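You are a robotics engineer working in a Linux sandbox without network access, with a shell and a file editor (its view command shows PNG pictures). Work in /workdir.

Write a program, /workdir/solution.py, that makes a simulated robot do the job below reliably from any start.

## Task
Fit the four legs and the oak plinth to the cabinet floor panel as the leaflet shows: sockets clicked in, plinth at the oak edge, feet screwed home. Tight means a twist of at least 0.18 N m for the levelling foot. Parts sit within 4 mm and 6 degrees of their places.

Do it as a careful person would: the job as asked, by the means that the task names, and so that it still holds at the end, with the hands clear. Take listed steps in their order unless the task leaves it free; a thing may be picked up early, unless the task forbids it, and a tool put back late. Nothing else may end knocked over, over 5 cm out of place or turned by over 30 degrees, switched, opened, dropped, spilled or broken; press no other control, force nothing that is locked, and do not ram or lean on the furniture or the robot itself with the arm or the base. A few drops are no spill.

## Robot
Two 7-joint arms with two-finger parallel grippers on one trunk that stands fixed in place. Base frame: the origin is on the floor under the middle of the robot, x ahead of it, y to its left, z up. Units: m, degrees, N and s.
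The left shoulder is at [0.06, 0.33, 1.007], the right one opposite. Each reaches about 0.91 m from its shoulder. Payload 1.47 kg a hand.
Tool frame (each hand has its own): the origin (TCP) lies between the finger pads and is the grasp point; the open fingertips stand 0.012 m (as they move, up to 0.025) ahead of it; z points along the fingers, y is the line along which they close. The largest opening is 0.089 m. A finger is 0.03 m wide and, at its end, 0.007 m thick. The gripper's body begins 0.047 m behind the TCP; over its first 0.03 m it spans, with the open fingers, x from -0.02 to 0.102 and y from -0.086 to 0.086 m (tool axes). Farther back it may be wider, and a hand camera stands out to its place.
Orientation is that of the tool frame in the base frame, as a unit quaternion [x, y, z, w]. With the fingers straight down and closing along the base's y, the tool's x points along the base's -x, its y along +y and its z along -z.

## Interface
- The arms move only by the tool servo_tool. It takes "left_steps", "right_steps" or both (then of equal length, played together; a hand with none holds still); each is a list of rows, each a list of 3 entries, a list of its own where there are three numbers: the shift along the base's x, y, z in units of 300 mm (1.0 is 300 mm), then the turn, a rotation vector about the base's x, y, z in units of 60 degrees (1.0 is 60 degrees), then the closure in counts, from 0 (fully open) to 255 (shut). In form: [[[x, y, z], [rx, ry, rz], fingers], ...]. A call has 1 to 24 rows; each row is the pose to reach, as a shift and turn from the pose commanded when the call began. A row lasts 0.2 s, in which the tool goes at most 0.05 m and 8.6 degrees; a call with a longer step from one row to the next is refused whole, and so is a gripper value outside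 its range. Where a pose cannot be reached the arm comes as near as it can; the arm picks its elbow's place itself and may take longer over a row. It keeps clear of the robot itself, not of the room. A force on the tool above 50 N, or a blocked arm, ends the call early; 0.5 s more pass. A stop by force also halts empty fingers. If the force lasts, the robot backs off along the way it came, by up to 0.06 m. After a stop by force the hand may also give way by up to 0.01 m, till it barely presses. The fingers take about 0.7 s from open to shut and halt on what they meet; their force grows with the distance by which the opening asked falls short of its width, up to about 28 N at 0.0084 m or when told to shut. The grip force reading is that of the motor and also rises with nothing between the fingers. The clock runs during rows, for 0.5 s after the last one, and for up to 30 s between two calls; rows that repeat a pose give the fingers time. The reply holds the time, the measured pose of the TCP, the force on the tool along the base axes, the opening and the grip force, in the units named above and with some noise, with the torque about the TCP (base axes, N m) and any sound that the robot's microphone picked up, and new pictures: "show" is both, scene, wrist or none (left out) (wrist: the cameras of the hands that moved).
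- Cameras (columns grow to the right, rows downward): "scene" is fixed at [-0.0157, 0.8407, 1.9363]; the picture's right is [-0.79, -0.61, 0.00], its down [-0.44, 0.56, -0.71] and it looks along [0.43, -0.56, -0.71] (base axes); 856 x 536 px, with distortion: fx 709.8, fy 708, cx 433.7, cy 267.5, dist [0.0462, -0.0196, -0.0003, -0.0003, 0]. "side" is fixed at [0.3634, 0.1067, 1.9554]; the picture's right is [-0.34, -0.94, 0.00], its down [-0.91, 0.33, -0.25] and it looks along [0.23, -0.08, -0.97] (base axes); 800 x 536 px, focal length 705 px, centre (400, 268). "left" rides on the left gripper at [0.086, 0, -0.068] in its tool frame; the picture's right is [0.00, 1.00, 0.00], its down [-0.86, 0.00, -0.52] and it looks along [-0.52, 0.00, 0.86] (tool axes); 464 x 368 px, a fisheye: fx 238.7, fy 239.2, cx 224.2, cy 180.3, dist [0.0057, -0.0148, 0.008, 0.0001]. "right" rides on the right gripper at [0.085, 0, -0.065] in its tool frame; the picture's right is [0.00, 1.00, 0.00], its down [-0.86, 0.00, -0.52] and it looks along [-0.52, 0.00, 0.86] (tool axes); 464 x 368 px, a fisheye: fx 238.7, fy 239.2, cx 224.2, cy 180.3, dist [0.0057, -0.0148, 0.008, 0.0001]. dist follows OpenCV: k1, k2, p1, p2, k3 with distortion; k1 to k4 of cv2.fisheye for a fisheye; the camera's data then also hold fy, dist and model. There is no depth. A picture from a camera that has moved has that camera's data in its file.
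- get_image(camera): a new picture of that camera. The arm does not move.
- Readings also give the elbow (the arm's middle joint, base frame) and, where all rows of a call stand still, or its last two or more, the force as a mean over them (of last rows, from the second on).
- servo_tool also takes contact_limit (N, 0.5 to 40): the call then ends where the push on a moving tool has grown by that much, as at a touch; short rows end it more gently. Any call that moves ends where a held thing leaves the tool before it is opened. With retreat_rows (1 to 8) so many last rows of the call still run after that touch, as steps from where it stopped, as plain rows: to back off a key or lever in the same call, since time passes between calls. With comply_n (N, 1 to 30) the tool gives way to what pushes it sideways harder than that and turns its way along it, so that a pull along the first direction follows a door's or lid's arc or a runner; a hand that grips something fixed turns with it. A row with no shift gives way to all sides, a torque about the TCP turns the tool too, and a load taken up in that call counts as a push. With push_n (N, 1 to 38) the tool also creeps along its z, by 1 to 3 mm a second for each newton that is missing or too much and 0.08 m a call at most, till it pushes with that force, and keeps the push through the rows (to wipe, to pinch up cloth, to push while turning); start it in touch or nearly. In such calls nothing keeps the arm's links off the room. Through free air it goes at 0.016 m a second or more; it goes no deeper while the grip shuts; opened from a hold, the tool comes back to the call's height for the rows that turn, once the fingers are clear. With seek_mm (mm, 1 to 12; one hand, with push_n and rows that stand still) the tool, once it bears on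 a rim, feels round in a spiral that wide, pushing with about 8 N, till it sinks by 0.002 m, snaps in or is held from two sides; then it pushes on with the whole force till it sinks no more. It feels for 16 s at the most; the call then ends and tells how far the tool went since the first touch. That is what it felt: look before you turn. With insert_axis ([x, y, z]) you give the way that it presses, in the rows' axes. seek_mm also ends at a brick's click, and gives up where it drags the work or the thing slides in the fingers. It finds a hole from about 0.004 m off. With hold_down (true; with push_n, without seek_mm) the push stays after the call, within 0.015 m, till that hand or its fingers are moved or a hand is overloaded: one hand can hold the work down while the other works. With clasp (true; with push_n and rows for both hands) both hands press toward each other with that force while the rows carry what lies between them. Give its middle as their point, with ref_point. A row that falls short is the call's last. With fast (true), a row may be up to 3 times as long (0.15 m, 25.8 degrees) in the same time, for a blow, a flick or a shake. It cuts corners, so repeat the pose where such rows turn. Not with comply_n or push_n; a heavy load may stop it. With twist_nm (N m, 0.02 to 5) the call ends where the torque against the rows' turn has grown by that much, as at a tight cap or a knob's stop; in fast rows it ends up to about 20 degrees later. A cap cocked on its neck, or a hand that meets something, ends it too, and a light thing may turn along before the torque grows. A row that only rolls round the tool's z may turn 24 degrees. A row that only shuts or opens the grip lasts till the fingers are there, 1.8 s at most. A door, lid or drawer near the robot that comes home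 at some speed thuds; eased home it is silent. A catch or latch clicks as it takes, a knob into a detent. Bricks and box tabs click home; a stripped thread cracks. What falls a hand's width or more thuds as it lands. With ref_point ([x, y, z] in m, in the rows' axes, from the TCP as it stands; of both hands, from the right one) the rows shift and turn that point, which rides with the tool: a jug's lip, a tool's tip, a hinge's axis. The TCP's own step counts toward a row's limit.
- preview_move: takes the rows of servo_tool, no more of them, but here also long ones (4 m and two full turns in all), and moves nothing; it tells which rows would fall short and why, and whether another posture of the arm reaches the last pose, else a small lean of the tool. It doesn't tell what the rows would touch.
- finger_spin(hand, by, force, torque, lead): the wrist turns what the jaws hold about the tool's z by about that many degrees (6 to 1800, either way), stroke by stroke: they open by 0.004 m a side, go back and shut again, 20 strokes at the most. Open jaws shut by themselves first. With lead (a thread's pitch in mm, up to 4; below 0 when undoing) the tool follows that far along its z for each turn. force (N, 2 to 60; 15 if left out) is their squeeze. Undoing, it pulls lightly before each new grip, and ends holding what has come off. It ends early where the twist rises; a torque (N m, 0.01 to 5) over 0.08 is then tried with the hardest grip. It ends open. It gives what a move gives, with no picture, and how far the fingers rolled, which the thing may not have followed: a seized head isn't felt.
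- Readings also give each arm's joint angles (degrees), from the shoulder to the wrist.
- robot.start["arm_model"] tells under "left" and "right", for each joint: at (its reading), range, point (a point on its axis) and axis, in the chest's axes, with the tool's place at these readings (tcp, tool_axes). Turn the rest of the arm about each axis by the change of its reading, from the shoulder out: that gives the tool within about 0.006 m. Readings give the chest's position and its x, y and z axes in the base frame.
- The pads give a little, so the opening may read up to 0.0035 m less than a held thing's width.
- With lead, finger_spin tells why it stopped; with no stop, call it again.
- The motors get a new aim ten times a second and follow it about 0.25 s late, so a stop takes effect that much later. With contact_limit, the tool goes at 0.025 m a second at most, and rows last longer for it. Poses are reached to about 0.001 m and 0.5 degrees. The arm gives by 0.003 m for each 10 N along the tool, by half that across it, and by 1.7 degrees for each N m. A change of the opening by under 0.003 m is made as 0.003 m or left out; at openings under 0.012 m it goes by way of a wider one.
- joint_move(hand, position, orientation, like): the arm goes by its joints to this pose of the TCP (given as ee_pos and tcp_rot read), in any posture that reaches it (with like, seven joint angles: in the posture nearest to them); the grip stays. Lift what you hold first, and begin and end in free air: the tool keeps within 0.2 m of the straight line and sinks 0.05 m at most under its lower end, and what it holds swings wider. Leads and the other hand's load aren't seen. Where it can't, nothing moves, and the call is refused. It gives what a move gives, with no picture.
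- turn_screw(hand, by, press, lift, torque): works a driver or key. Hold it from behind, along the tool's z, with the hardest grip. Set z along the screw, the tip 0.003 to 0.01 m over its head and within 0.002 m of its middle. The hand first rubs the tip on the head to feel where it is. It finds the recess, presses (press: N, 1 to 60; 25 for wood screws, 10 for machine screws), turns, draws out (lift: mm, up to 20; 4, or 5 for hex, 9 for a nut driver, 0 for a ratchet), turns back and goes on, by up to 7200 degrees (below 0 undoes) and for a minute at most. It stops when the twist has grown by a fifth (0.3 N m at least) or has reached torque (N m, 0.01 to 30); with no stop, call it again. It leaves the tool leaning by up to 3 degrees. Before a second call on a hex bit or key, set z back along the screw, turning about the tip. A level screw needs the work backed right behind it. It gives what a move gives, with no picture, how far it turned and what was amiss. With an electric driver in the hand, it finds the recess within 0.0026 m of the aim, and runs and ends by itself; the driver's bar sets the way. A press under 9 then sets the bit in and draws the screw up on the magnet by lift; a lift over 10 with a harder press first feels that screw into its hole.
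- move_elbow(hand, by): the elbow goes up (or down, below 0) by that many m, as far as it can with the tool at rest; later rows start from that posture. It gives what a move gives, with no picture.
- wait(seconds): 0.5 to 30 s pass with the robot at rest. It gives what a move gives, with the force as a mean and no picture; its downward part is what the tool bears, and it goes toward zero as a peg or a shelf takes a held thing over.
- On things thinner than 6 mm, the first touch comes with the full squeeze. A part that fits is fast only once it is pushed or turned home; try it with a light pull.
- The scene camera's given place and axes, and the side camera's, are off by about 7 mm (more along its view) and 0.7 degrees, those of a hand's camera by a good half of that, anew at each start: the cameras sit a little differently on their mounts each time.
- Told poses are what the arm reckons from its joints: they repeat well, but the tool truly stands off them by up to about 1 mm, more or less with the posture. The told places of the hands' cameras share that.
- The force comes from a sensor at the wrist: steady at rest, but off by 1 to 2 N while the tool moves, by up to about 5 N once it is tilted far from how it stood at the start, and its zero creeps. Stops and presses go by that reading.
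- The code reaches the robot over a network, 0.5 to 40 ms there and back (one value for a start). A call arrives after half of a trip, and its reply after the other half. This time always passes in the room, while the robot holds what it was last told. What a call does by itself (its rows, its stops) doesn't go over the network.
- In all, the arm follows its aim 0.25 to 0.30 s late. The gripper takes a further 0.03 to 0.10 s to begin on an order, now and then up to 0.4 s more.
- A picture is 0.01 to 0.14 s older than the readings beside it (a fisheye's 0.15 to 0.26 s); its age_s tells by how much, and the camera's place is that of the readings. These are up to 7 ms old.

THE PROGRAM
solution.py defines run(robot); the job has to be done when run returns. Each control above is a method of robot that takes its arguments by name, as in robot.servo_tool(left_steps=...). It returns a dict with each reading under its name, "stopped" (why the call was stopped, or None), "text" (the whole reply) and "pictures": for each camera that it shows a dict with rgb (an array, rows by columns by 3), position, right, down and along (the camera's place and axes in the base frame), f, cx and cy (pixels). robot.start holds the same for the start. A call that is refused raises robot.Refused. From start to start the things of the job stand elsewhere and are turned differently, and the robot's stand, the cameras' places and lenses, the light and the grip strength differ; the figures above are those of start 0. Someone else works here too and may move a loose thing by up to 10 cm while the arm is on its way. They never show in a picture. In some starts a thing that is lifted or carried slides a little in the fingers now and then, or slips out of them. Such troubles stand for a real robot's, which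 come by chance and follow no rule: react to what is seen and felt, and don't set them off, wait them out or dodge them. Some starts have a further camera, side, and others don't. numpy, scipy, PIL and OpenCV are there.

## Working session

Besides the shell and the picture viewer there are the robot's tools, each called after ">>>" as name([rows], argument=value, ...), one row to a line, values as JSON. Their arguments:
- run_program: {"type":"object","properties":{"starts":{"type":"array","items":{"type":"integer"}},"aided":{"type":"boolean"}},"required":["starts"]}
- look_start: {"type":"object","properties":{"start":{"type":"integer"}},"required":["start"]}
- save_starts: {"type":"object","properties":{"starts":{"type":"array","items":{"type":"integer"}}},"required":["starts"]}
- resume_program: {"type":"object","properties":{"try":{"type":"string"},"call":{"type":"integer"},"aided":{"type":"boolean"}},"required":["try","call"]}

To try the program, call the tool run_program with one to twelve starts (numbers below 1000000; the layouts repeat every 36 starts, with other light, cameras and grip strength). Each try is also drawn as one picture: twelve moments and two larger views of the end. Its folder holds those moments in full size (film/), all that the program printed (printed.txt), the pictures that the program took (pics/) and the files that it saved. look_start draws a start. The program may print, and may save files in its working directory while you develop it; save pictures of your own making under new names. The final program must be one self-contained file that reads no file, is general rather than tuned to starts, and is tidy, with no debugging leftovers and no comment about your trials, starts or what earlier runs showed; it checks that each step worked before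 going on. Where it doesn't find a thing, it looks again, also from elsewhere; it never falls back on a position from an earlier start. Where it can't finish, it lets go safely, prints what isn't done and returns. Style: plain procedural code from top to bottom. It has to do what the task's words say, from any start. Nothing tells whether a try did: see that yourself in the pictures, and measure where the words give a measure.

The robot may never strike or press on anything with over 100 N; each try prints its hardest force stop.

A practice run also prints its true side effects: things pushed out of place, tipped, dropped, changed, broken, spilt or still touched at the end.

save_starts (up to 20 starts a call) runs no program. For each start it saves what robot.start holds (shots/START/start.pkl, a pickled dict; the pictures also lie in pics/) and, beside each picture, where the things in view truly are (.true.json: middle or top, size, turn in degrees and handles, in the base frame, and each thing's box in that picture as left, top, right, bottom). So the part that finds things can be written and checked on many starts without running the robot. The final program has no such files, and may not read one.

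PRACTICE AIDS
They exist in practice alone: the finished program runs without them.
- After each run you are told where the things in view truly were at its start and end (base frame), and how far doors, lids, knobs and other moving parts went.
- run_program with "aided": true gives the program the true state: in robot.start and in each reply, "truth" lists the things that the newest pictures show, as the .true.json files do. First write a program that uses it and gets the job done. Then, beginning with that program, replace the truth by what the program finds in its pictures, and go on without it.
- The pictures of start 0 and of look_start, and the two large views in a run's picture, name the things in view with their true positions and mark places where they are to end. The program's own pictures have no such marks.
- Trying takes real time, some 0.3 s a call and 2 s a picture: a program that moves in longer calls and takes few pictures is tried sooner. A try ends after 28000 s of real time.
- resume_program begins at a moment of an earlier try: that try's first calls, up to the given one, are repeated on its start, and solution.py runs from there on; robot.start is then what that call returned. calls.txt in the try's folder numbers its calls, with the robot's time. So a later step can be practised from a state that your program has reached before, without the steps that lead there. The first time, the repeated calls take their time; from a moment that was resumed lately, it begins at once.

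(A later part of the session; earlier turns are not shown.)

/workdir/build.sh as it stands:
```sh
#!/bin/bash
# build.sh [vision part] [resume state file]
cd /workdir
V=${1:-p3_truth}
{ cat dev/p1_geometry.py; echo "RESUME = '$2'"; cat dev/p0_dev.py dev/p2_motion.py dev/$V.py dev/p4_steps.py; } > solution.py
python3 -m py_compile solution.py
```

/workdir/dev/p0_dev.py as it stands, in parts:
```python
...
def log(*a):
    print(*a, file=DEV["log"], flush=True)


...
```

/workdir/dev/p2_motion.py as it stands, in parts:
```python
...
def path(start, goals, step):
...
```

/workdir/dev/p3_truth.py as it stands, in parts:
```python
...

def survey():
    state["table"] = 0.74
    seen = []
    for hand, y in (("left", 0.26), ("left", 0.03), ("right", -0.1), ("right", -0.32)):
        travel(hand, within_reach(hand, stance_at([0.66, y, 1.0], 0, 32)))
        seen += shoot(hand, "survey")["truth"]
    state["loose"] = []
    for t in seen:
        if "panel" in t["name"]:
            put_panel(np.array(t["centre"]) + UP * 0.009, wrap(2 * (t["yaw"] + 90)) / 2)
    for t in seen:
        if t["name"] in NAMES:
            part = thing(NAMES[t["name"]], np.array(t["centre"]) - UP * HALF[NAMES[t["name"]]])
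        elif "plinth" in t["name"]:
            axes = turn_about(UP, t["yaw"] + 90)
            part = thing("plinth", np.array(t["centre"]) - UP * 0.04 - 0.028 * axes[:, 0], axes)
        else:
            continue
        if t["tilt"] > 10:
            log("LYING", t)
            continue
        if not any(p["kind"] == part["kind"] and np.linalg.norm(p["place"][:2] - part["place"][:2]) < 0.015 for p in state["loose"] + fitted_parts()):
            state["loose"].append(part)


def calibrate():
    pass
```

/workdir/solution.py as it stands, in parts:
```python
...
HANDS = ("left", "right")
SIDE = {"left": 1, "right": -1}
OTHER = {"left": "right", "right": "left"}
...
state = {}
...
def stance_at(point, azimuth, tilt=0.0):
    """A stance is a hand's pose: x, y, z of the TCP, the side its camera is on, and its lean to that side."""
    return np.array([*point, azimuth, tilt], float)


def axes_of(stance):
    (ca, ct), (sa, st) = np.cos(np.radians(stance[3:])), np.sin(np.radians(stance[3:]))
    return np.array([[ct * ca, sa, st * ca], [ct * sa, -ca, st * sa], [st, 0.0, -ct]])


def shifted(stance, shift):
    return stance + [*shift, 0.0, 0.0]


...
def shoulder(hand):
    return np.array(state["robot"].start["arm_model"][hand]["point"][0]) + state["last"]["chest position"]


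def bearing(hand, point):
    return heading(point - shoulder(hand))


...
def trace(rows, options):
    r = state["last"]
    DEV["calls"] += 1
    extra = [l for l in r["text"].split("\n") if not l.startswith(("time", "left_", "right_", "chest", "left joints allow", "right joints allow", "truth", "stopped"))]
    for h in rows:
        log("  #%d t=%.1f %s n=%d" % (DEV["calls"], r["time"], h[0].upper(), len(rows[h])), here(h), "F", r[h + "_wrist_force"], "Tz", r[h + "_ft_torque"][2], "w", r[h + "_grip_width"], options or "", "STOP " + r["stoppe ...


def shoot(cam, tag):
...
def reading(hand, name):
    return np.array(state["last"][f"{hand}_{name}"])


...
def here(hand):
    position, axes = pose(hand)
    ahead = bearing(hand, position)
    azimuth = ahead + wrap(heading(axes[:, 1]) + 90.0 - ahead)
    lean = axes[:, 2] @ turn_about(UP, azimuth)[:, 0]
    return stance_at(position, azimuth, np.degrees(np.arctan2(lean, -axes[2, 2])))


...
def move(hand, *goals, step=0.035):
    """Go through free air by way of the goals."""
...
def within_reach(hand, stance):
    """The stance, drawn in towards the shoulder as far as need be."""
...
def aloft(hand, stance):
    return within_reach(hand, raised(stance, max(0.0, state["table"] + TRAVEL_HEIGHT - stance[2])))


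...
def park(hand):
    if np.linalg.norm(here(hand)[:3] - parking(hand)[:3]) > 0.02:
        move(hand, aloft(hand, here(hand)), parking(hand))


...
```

```bash
cd /workdir; L=runs/011_start0/log.txt; grep -E "inserted|slid|stroke|heard|CHECK" $L | cut -c1-250 | head -70; sed -n '/CHECKPOINT down/,$p' $L | grep -E "TIGHT|twist|holder|contact|w 0.0[23]" | cut -c1-260 | head -50
```

```text
  #25 t=48.8 R n=5 [ 0.7885 -0.1447  0.7919 14.3929 33.1481] F [-10.0, -2.2, 23.8] Tz 0.04 w 0.0405 {'push_n': 30.0, 'insert_axis': [0, 0, -1]}  ['heard: snap']
inserted socket off [ 0.0019  0.0007 -0.0009 -0.105   0.6739]
  #42 t=81.9 L n=5 [  0.7907   0.0428   0.7917 -21.3949  26.1   ] F [-9.9, 5.7, 24.6] Tz -0.03 w 0.0408 {'push_n': 30.0, 'insert_axis': [0, 0, -1]}  ['heard: snap']
inserted socket off [ 0.002  -0.0004 -0.0012  0.1667  0.615 ]
  #57 t=109.3 L n=5 [  0.6647  -0.1462   0.793  -39.0989  25.7996] F [-10.4, 11.7, 25.7] Tz 0.07 w 0.0408 {'push_n': 30.0, 'insert_axis': [0, 0, -1]}  ['heard: snap']
inserted socket off [ 0.0009 -0.0003 -0.0009 -0.2459  0.2934]
  #74 t=137.7 L n=5 [  0.6675   0.0437   0.7908 -25.2714  15.506 ] F [-13.6, 7.8, 27.1] Tz 0.0 w 0.0416 {'push_n': 30.0, 'insert_axis': [0, 0, -1]}  ['heard: snap']
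inserted socket off [ 0.0014 -0.0002 -0.0022 -0.0083  0.3952]
CHECKPOINT socket 78
inserted tube off [ 0.0046 -0.0066  0.0005  0.1424  0.3465]
inserted tube off [ 0.      0.0004  0.0005  0.1145 -0.1545]
inserted tube off [ 0.0002 -0.0005  0.0011  0.0373 -0.143 ]
inserted tube off [-0.0001 -0.0005  0.0008 -0.0959 -0.0756]
CHECKPOINT tube 147
slid [ 0.002 -0.001  0.   ] 0.0
CHECKPOINT slid 164
inserted plinth off [-0.0002  0.0001 -0.0002  0.4049 -0.0017]
CHECKPOINT plinth 180
inserted foot off [ 0.0002  0.      0.      0.2225 -0.0747]
inserted foot off [ 0.0001  0.0002  0.0002 -0.2793  0.0129]
inserted foot off [-0.0001 -0.0001 -0.0005 -0.0108  0.3478]
inserted foot off [-0.0001  0.0002  0.0001 -0.1614  0.7324]
CHECKPOINT foot 242
stroke 0 sunk 0.0024999999999999467
stroke 1 sunk 0.0026000000000000467
stroke 2 sunk 0.0025000000000000577
stroke 3 sunk 0.0013999999999999568
stroke 4 sunk 9.999999999998899e-05
stroke 0 sunk 0.0027000000000000357
stroke 1 sunk 0.0026000000000000467
stroke 2 sunk 0.0026000000000000467
stroke 3 sunk 0.0016999999999999238
stroke 4 sunk 0.00019999999999997797
stroke 0 sunk 0.0024999999999999467
stroke 1 sunk 0.0027000000000000357
stroke 2 sunk 0.0024999999999999467
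stroke 3 sunk 0.0014999999999999458
stroke 4 sunk 0.00029999999999996696
stroke 0 sunk 0.0022999999999999687
stroke 1 sunk 0.0021999999999999797
stroke 2 sunk 0.0023999999999999577
stroke 3 sunk 0.0015000000000000568
stroke 4 sunk 0.0
CHECKPOINT down 439
TIGHTEN 0 [   0.578     0.0894    0.8264 -120.       88.    ] (np.float64(0.014550785511502545), array([ 0.572,  0.079,  0.881, 80.   , 15.   ]))
  #444 t=828.6 L n=10 [   0.6033    0.1329    0.8276 -120.1545   87.918 ] F [0.7, 0.1, 2.1] Tz -0.08 w 0.0448 {'contact_limit': 5.0}  
  #445 t=831.2 L n=6 [   0.5776    0.0898    0.8273 -119.8011   87.7999] F [1.6, 0.5, 2.3] Tz -0.09 w 0.0448 {'contact_limit': 5.0}  
  #446 t=832.3 L n=2 [   0.5776    0.0898    0.8259 -119.9096   87.8297] F [1.0, 0.2, 2.0] Tz -0.1 w 0.0297   
  #449 t=839.9 R n=5 [ 0.5719  0.0789  0.8809 80.1839 14.8374] F [-0.2, -0.2, -0.2] Tz -0.01 w 0.0667 {'contact_limit': 5.0}  
  #451 t=844.4 R n=10 [ 0.5719  0.0794  0.8813 53.6139 14.753 ] F [-0.3, 0.5, -0.6] Tz -0.25 w 0.054 {'twist_nm': 0.3} STOP row 8 (right hand): the torque grew by the amount asked 
   holder [ 0.32 -0.14  0.16] [ 1.2 -0.9  2.2]
TIGHTEN 1 [  0.578   -0.1214   0.8264 120.      88.    ] (np.float64(0.014550785511502545), array([  0.572,  -0.111,   0.881, -40.   ,  15.   ]))
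  #462 t=873.5 R n=9 [  0.6025  -0.1647   0.8277 120.0819  88.0185] F [-0.4, -0.5, -0.2] Tz -0.08 w 0.0443 {'contact_limit': 5.0}  
  #463 t=876.1 R n=5 [  0.578   -0.122    0.8266 120.0953  87.4784] F [-0.7, -1.0, -0.1] Tz -0.15 w 0.0443 {'contact_limit': 5.0}  
  #464 t=877.4 R n=2 [  0.5783  -0.1213   0.827  120.0244  87.6603] F [-0.4, -0.8, -0.9] Tz -0.09 w 0.03   
  #467 t=885.4 L n=4 [  0.5713  -0.1109   0.8815 -39.897   14.8767] F [-0.5, 0.9, 0.8] Tz -0.01 w 0.0659 {'contact_limit': 5.0}  
  #469 t=888.8 L n=10 [  0.5716  -0.1104   0.8815 -55.5323  14.9579] F [-0.1, 1.5, 0.6] Tz -0.05 w 0.054 {'twist_nm': 0.3} STOP row 5 (left hand): the torque grew by the amount asked 
   holder [ 0.11  0.06 -0.05] [-1.4 -1.1 -0.8]
TIGHTEN 2 [  0.697    0.0909   0.8264 -95.      88.    ] (np.float64(0.00989065041174431), array([ 0.696,  0.079,  0.881, 80.   , 22.   ]))
  #481 t=917.7 L n=9 [  0.7018   0.1407   0.8286 -94.8174  87.8151] F [0.2, 1.4, 2.5] Tz -0.01 w 0.0443 {'contact_limit': 5.0}  
  #482 t=920.2 L n=6 [  0.6969   0.0907   0.8258 -94.9297  87.8199] F [0.2, 1.5, 2.3] Tz -0.02 w 0.0443 {'contact_limit': 5.0}  
  #483 t=921.3 L n=2 [  0.6969   0.0907   0.8258 -94.876   87.7591] F [0.2, 1.3, 2.3] Tz 0.0 w 0.0297   
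  #487 t=930.0 R n=4 [ 0.6955  0.0793  0.8811 80.0774 21.9237] F [-0.3, -0.3, -0.6] Tz -0.02 w 0.0659 {'contact_limit': 5.0}  
  #489 t=933.4 R n=10 [ 0.6956  0.0784  0.8811 62.4433 21.8805] F [-1.1, 0.8, -0.4] Tz -0.14 w 0.0537 {'twist_nm': 0.3} STOP row 5 (right hand): the torque grew by the amount asked 
   holder [ 0.39 -0.01  0.04] [0.9 0.8 3.1]
TIGHTEN 3 [ 0.697  -0.1229  0.8264 95.     88.    ] (np.float64(0.009497792350847953), array([  0.696,  -0.111,   0.881, -30.   ,  22.   ]))
  #501 t=962.9 R n=10 [ 0.7012 -0.1729  0.8271 94.9211 87.8397] F [-0.9, 0.0, -0.1] Tz -0.14 w 0.044 {'contact_limit': 5.0}  
  #502 t=965.5 R n=6 [ 0.6972 -0.1223  0.8275 94.8694 88.2239] F [-0.8, -0.5, -0.8] Tz -0.12 w 0.044 {'contact_limit': 5.0}  
  #503 t=966.6 R n=2 [ 0.697  -0.1223  0.8275 94.9888 88.2222] F [-1.9, -0.6, -0.7] Tz -0.11 w 0.0297   
  #507 t=976.2 L n=4 [  0.6957  -0.1109   0.8812 -29.7688  22.0796] F [-0.8, 1.2, 1.0] Tz -0.03 w 0.0659 {'contact_limit': 5.0}  
  #509 t=979.2 L n=10 [  0.6961  -0.1103   0.8815 -39.0314  21.9926] F [-0.5, 2.0, 0.7] Tz -0.19 w 0.0537 {'twist_nm': 0.3} STOP row 3 (left hand): the torque grew by the amount asked 
   holder [0.1  0.   0.04] [-1.2 -1.  -0.7]
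```

View /workdir/runs/011_start0/film.png

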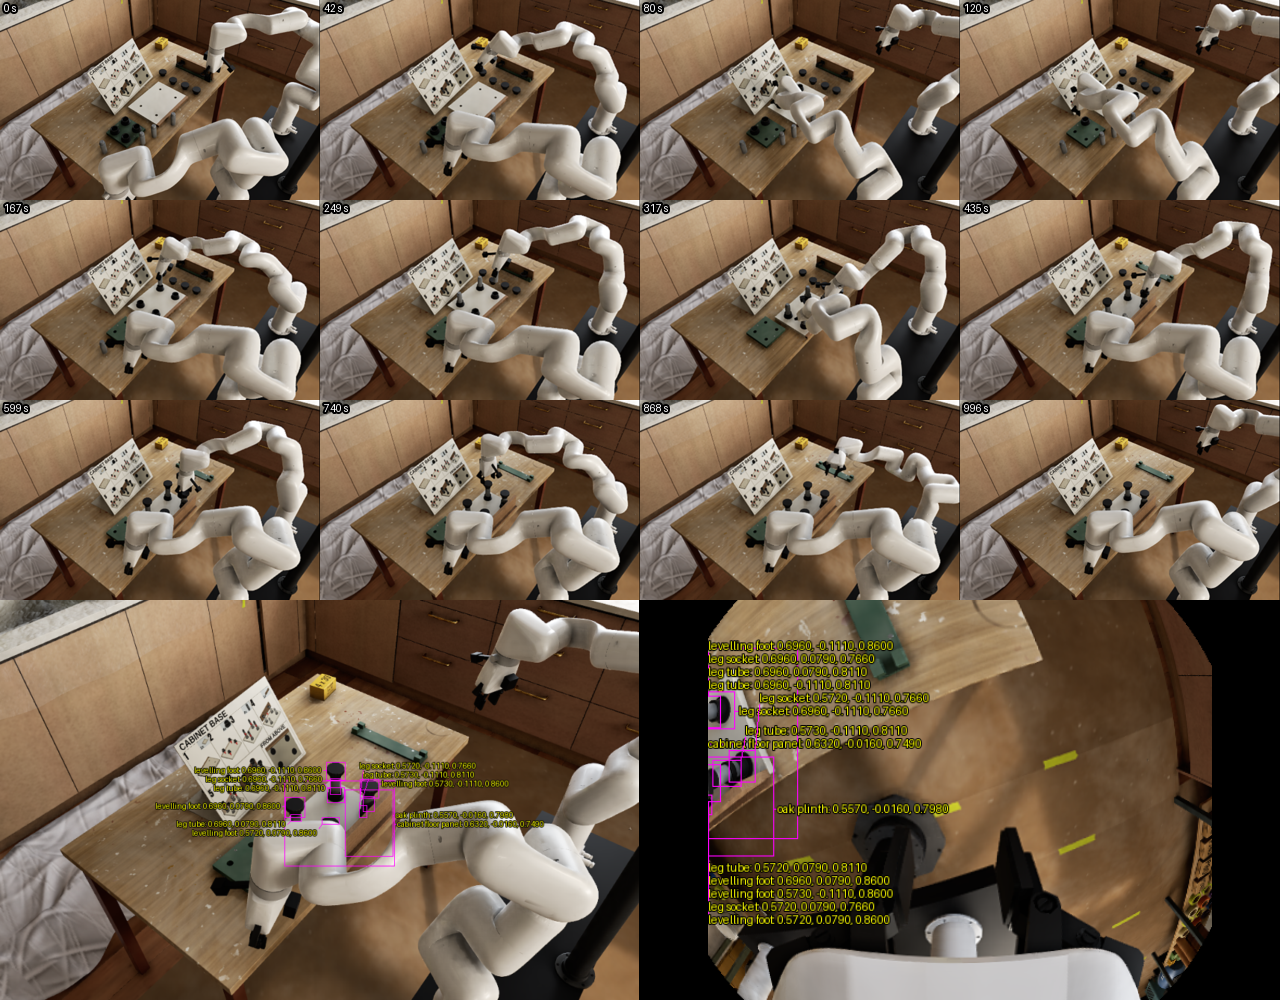

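```bash
cd /workdir; L=runs/011_start0/log.txt; sed -n '/#22 /,/#27 /p' $L | cut -c1-230; sed -n '/CHECKPOINT socket/,/inserted tube/p' $L | tail -9 | cut -c1-260; sed -n '/CHECKPOINT tube/,/CHECKPOINT plinth/p' $L | cut -c1-200; ls -la --time-style=full-iso runs/011_start0 | head -8; tail -3 runs/011_start0/calls.txt | cut -c1-200; du -sh runs/011_start0; df -h . | tail -1
```

```text
  #22 t=44.6 R n=11 [ 0.7855 -0.1463  0.8209 14.2777 32.0745] F [-0.4, -0.3, -0.2] Tz 0.02 w 0.0405   
  #23 t=45.4 R n=1 [ 0.7847 -0.1456  0.8191 13.717  31.5668] F [-0.3, 0.1, -0.3] Tz -0.03 w 0.0405   
  #24 t=47.3 R n=3 [ 0.7848 -0.1457  0.7943 14.2501 31.9514] F [-0.6, -0.3, 0.5] Tz 0.0 w 0.0405 {'contact_limit': 4.0} STOP row 3 (right hand): touch 
  #25 t=48.8 R n=5 [ 0.7885 -0.1447  0.7919 14.3929 33.1481] F [-10.0, -2.2, 23.8] Tz 0.04 w 0.0405 {'push_n': 30.0, 'insert_axis': [0, 0, -1]}  ['heard: snap']
  #26 t=50.3 R n=5 [ 0.7884 -0.1448  0.7919 14.3888 33.257 ] F [-14.0, -3.3, 29.5] Tz 0.04 w 0.0405 {'push_n': 30.0, 'insert_axis': [0, 0, -1]}  
  #27 t=52.0 R n=6 [ 0.7869 -0.1453  0.7921 14.1449 32.6739] F [3.3, 1.0, 1.4] Tz -0.1 w 0.0405 {'push_n': 1.0, 'insert_axis': [0, 0, -1]}  
  #86 t=164.6 R n=15 [ 0.7864 -0.1485  0.961  14.0209 15.0522] F [-0.3, -0.4, -0.4] Tz 0.0 w 0.0292   
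  #87 t=165.3 R n=1 [ 0.7866 -0.1466  0.9584 14.1336 15.0503] F [-0.3, -0.2, -0.4] Tz 0.0 w 0.0292   
  #88 picture 14 right panel
  #89 t=167.5 R n=8 [ 0.7856 -0.1492  0.8734 14.1336 15.0503] F [-0.6, -0.3, -0.5] Tz -0.01 w 0.0292   
  #90 t=168.2 R n=1 [ 0.7868 -0.1473  0.8737 14.1336 15.0503] F [-0.5, 0.1, -0.1] Tz -0.02 w 0.0292   
  #91 t=169.8 R n=4 [ 0.7862 -0.1481  0.854  14.1336 15.0503] F [-0.1, -0.1, -0.3] Tz 0.0 w 0.0292 {'contact_limit': 4.0} STOP row 3 (right hand): touch 
  #92 t=188.2 R n=5 [ 0.7919 -0.1512  0.8362 14.3738 15.8545] F [-0.6, 6.1, 5.9] Tz -0.02 w 0.0297 {'push_n': 10.0, 'insert_axis': [0, 0, -1], 'seek_mm': 5}  ['the right tool went since the first touch: [0.0054, -0.0032, 0.0]']
  #93 t=189.9 R n=6 [ 0.7909 -0.1547  0.8365 14.2057 15.3465] F [0.1, 4.0, 0.8] Tz -0.03 w 0.0292 {'push_n': 1.0, 'insert_axis': [0, 0, -1]}  
inserted tube off [ 0.0046 -0.0066  0.0005  0.1424  0.3465]
CHECKPOINT tube 147
  #148 t=294.7 L n=18 [ 0.421   0.4798  1.037  22.6986  9.8539] F [-0.3, 0.1, 0.0] Tz 0.0 w 0.0505   
  #149 t=299.6 L n=18 [  0.6733   0.0403   0.8925 -37.0634  28.3451] F [-0.2, 1.0, 0.6] Tz -0.04 w 0.0505   
  #150 t=302.9 L n=8 [  0.6728   0.0402   0.8222 -37.1162  27.8174] F [0.1, 1.0, 0.6] Tz -0.05 w 0.0505 {'contact_limit': 5.0}  
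  #151 t=306.4 R n=15 [ 0.6671 -0.149   0.892  33.1616 28.1178] F [-0.6, -0.4, -0.1] Tz -0.01 w 0.0505   
  #152 t=309.8 R n=8 [ 0.6668 -0.1505  0.8223 33.1616 28.1178] F [-0.4, -0.1, -0.2] Tz -0.02 w 0.0505 {'contact_limit': 5.0}  
  #153 t=310.9 L n=2 [  0.6728   0.0402   0.8223 -37.0901  27.7822] F [-0.1, 1.2, 0.9] Tz -0.05 w 0.0297   
  #154 t=312.0 R n=2 [ 0.6666 -0.1505  0.8223 33.143  27.9796] F [-0.5, -0.1, -0.3] Tz -0.02 w 0.03   
  #155 t=316.9 L n=22 [  0.5708   0.0798   0.8222 -35.0227  28.3574] F [2.8, 0.0, 2.1] Tz -0.04 w 0.0297   
  #155 t=316.9 R n=22 [ 0.5706 -0.1109  0.8224 34.7346 28.0759] F [1.7, -2.4, 2.2] Tz -0.01 w 0.03   
  #156 t=318.1 L n=2 [  0.5699   0.0797   0.8208 -34.9184  27.8157] F [-0.3, 1.1, 0.3] Tz -0.04 w 0.0505   
  #157 t=319.2 R n=2 [ 0.5698 -0.1099  0.8212 34.7346 28.0759] F [-0.5, -0.3, -0.1] Tz -0.02 w 0.0505   
  #158 t=321.3 L n=4 [  0.5698   0.0799   0.8898 -34.9102  27.9218] F [-0.1, 1.2, 0.4] Tz -0.06 w 0.0505   
  #159 t=322.0 L n=1 [  0.57     0.08     0.8913 -34.9019  28.0278] F [-0.2, 1.2, 0.5] Tz -0.06 w 0.0505   
  #160 t=323.3 R n=4 [ 0.5698 -0.1098  0.891  34.751  28.005 ] F [-0.7, -0.4, -0.1] Tz -0.02 w 0.0505   
  #161 t=327.1 L n=16 [ 0.4195  0.4798  1.0378 22.687   9.9434] F [-0.3, 0.1, -0.1] Tz 0.01 w 0.0505   
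  #162 t=327.8 L n=1 [ 0.4208  0.4802  1.0366 22.5849  9.9677] F [-0.4, 0.0, -0.1] Tz 0.0 w 0.0505   
  #163 t=328.7 R n=2 [ 0.5696 -0.1104  0.96   34.7514 27.8635] F [-0.2, 0.1, -0.1] Tz -0.03 w 0.0505   
  #164 picture 21 right panel
slid [ 0.002 -0.001  0.   ] 0.0
CHECKPOINT slid 164
  #165 t=329.9 R n=2 [ 0.57   -0.11    0.9593 34.7694 28.0028] F [-0.7, -0.4, -0.1] Tz -0.02 w 0.0324   
  #166 t=333.6 R n=16 [ 0.7147 -0.4471  0.9012  0.0001  0.1146] F [0.0, -0.3, 0.1] Tz 0.01 w 0.0324   
  #167 t=334.3 R n=1 [ 0.7146 -0.447   0.8995  0.1153 -0.344 ] F [-0.2, -0.4, 0.0] Tz -0.01 w 0.0324   
  #168 picture 22 right plinth
  #169 t=338.5 R n=9 [ 0.7152 -0.4471  0.8097 -0.     -0.    ] F [-0.2, -0.2, -0.2] Tz -0.01 w 0.0324 {'contact_limit': 5.0}  
  #170 t=339.6 R n=2 [ 0.7152 -0.4464  0.8095  0.      0.    ] F [-0.4, 1.0, 0.3] Tz -0.01 w 0.0159   
  #171 t=341.5 R n=7 [ 0.7155 -0.4477  0.9004 -0.0005  0.2292] F [-0.5, -0.2, -3.8] Tz -0.02 w 0.0159   
  #172 t=345.9 R n=19 [  0.5309  -0.0157   0.96   -90.0808  -0.0808] F [0.1, -0.5, -2.9] Tz -0.04 w 0.0159   
  #173 picture 23 right panel
  #174 t=347.9 R n=7 [  0.5309  -0.0163   0.8944 -90.1625  -0.0818] F [-0.1, -0.3, -2.7] Tz -0.02 w 0.0159   
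  #175 t=351.7 R n=8 [  0.5311  -0.0163   0.8198 -90.1624   0.0816] F [-0.1, -0.5, -2.1] Tz 0.01 w 0.0159 {'contact_limit': 4.0} STOP row 8 (right hand): touch 
  #176 t=353.2 R n=5 [  0.5325  -0.0154   0.8196 -90.1621   0.0002] F [-1.9, -2.9, 7.2] Tz -0.22 w 0.0159 {'push_n': 10.0, 'insert_axis': [0, 0, -1]}  
  #177 t=354.8 R n=5 [  0.5325  -0.0154   0.8196 -90.      -0.    ] F [-2.0, -2.9, 7.1] Tz -0.19 w 0.0159 {'push_n': 10.0, 'insert_axis': [0, 0, -1]}  
  #178 t=356.5 R n=6 [  0.5308  -0.0159   0.8198 -89.5951  -0.0017] F [-0.4, -0.1, -1.8] Tz -0.03 w 0.0159 {'push_n': 1.0, 'insert_axis': [0, 0, -1]}  
inserted plinth off [-0.0002  0.0001 -0.0002  0.4049 -0.0017]
  #179 t=357.6 R n=2 [  0.5311  -0.0157   0.8203 -89.5951  -0.0017] F [-0.5, -0.3, 0.0] Tz -0.01 w 0.0324   
  #180 t=359.1 R n=5 [  0.5306  -0.0158   0.9103 -89.5948   0.0824] F [-0.5, 0.0, 0.1] Tz -0.01 w 0.0324   
CHECKPOINT plinth 180
total 19612
drwxr-xr-x  4 agent agent    4096 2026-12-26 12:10:50.839086283 +0000 .
drwxr-xr-x 11 agent agent    4096 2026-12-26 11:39:16.575006386 +0000 ..
-rw-r--r--  1 agent agent   11672 1970-01-01 00:00:00.000000000 +0000 calls.txt
drwxr-xr-x  2 agent agent    4096 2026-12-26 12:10:50.667086276 +0000 film
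-rw-r--r--  1 agent agent 1796692 1970-01-01 00:00:00.000000000 +0000 film.png
-rw-r--r--  1 agent agent   61013 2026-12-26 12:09:52.677604077 +0000 log.txt
drwxr-xr-x  2 agent agent    4096 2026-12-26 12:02:03.968068780 +0000 pics
514 988.8 s servo_tool
515 991.6 s servo_tool
516 996.5 s servo_tool
34M	runs/011_start0
/dev/vda        252G  1.9G   80G   3% /
```

```bash
cd /workdir; python3 - <<'E'
import os,re,glob
L=open('runs/011_start0/log.txt').read().split('\n')
t=0;T={}
for l in L:
    m=re.search(r't=([\d.]+)',l)
    if m: t=float(m[1])
    m=re.search(r'#(\d+) picture (\d+)',l)
    if m: T[int(m[2])]=(t,int(m[1]))
prev=None
for f in sorted(glob.glob('runs/011_start0/v_*.pkl')):
    n=int(f.split('v_')[1][:3]); w=os.path.getmtime(f)
    if prev: print(f.split('/')[-1],'sim %.0f real %.0f calls %d ratio %.2f'%(T[n][0]-prev[0],w-prev[1],T[n][1]-prev[2],(w-prev[1])/(T[n][0]-prev[0])))
    prev=(T[n][0],w,T[n][1])
E
ls -la --time-style=full-iso runs/011_start0/state*; nproc; uptime
```

```text
v_002_l_survey.pkl sim 3 real 6 calls 2 ratio 2.06
v_003_r_survey.pkl sim 9 real 12 calls 4 ratio 1.40
v_004_r_survey.pkl sim 4 real 5 calls 3 ratio 1.53
v_005_r_socket.pkl sim 6 real 11 calls 3 ratio 1.70
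v_006_r_panel.pkl sim 10 real 22 calls 5 ratio 2.10
v_007_l_socket.pkl sim 23 real 48 calls 12 ratio 2.10
v_008_l_panel.pkl sim 10 real 23 calls 5 ratio 2.27
v_009_l_socket.pkl sim 17 real 35 calls 10 ratio 2.12
v_010_l_panel.pkl sim 12 real 20 calls 6 ratio 1.73
v_011_l_socket.pkl sim 17 real 28 calls 10 ratio 1.64
v_012_l_panel.pkl sim 10 real 15 calls 6 ratio 1.45
v_013_r_tube.pkl sim 24 real 51 calls 12 ratio 2.14
v_014_r_panel.pkl sim 10 real 22 calls 6 ratio 2.11
v_015_l_tube.pkl sim 36 real 91 calls 11 ratio 2.50
v_016_l_panel.pkl sim 11 real 21 calls 6 ratio 1.92
v_017_r_tube.pkl sim 27 real 54 calls 14 ratio 2.03
v_018_r_panel.pkl sim 10 real 19 calls 5 ratio 1.93
v_019_l_tube.pkl sim 20 real 40 calls 11 ratio 1.99
v_020_l_panel.pkl sim 10 real 18 calls 5 ratio 1.83
v_021_r_panel.pkl sim 50 real 58 calls 24 ratio 1.16
v_022_r_plinth.pkl sim 6 real 8 calls 4 ratio 1.44
v_023_r_panel.pkl sim 12 real 21 calls 5 ratio 1.81
v_024_r_foot.pkl sim 21 real 47 calls 10 ratio 2.28
v_025_r_panel.pkl sim 10 real 23 calls 5 ratio 2.25
v_026_r_foot.pkl sim 15 real 37 calls 10 ratio 2.47
v_027_r_panel.pkl sim 10 real 22 calls 6 ratio 2.13
v_028_r_foot.pkl sim 15 real 35 calls 10 ratio 2.28
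v_029_r_panel.pkl sim 9 real 14 calls 5 ratio 1.45
v_030_r_foot.pkl sim 15 real 24 calls 9 ratio 1.65
v_031_r_panel.pkl sim 11 real 14 calls 6 ratio 1.23
v_032_l_panel.pkl sim 21 real 25 calls 12 ratio 1.22
v_033_r_panel.pkl sim 89 real 161 calls 50 ratio 1.81
v_034_l_panel.pkl sim 85 real 157 calls 49 ratio 1.85
v_035_r_panel.pkl sim 87 real 162 calls 49 ratio 1.85
-rw-r--r-- 1 agent agent  541 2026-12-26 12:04:47.158898833 +0000 runs/011_start0/state_down.pkl
-rw-r--r-- 1 agent agent  508 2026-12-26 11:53:55.741561093 +0000 runs/011_start0/state_foot.pkl
-rw-r--r-- 1 agent agent 1166 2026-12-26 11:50:33.034534386 +0000 runs/011_start0/state_plinth.pkl
-rw-r--r-- 1 agent agent 1330 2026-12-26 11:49:33.770482267 +0000 runs/011_start0/state_slid.pkl
-rw-r--r-- 1 agent agent 1986 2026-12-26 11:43:52.330498711 +0000 runs/011_start0/state_socket.pkl
-rw-r--r-- 1 agent agent 1330 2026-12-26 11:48:54.767681140 +0000 runs/011_start0/state_tube.pkl
2
 12:11:33 up  1:54,  0 users,  load average: 0.01, 0.00, 0.00
```

```bash
cd /workdir; python3 - <<'E'
s=open('dev/p3_truth.py').read()
a=s.index('def survey'); b=s.index('    state["loose"] = []')
s=s[:a]+'''def overview(hand):
    place = shoulder(hand) + [0.47, -0.05 * SIDE[hand], 0.0]
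    return stance_at(place, -8.0 * SIDE[hand], 40.0)


def survey():
    state["table"] = 0.74
    seen = []
    for hand in HANDS:
        move(hand, aloft(hand, here(hand)), overview(hand), step=0.045)
        seen += shoot(hand, "survey")["truth"]
'''+s[b:]
a=s.index('def calibrate')
s=s[:a]+'''def viewing(hand, point, swing, tilt, distance):
    """The stance from which the hand's camera has the point in the middle of its picture."""
    stance = stance_at(point, bearing(hand, point) + swing, tilt)
    back = np.array([0.086, 0.0, -0.068]) + distance * np.array([-0.52, 0.0, 0.86])
    return within_reach(hand, shifted(stance, -axes_of(stance) @ back))


def calibrate():
    for hand in HANDS:
        park(OTHER[hand])
        for swing, tilt, distance in ((0, 60, 0.34), (-50, 44, 0.31), (0, 30, 0.28), (50, 44, 0.31)):
            move(hand, viewing(hand, state["panel"]["place"], swing * SIDE[hand], tilt, distance), step=0.045)
            shoot(hand, "cal")


'''
open('dev/p3_truth.py','w').write(s)
E
./build.sh; cat >> solution.py <<'E'


def run(robot):
    state.update({"robot": robot, "last": robot.start, "hand points": {}, "fingers": dict.fromkeys(HANDS, 0),
                  "held": dict.fromkeys(HANDS), "fitted": [], "loose": [], "table": 0.74})
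    t0 = time.time()
    for hand in sorted(HANDS, key=lambda h: -SIDE[h] * reading(h, "ee_pos")[1]):
        goal = overview(hand)
        state["last"] = state["robot"].joint_move(
            hand=hand, position=goal[:3].tolist(), orientation=Rotation.from_matrix(axes_of(goal)).as_quat().tolist(),
            like=[0, -10, 0, 110, 0, 120, 0])
        trace({hand: []}, "joint_move")
        log(reading(hand, "joint angles"))
    survey()
    calibrate()
    log("real", t0 % 10000, time.time() - t0)
E
```

```text
(no output)
```

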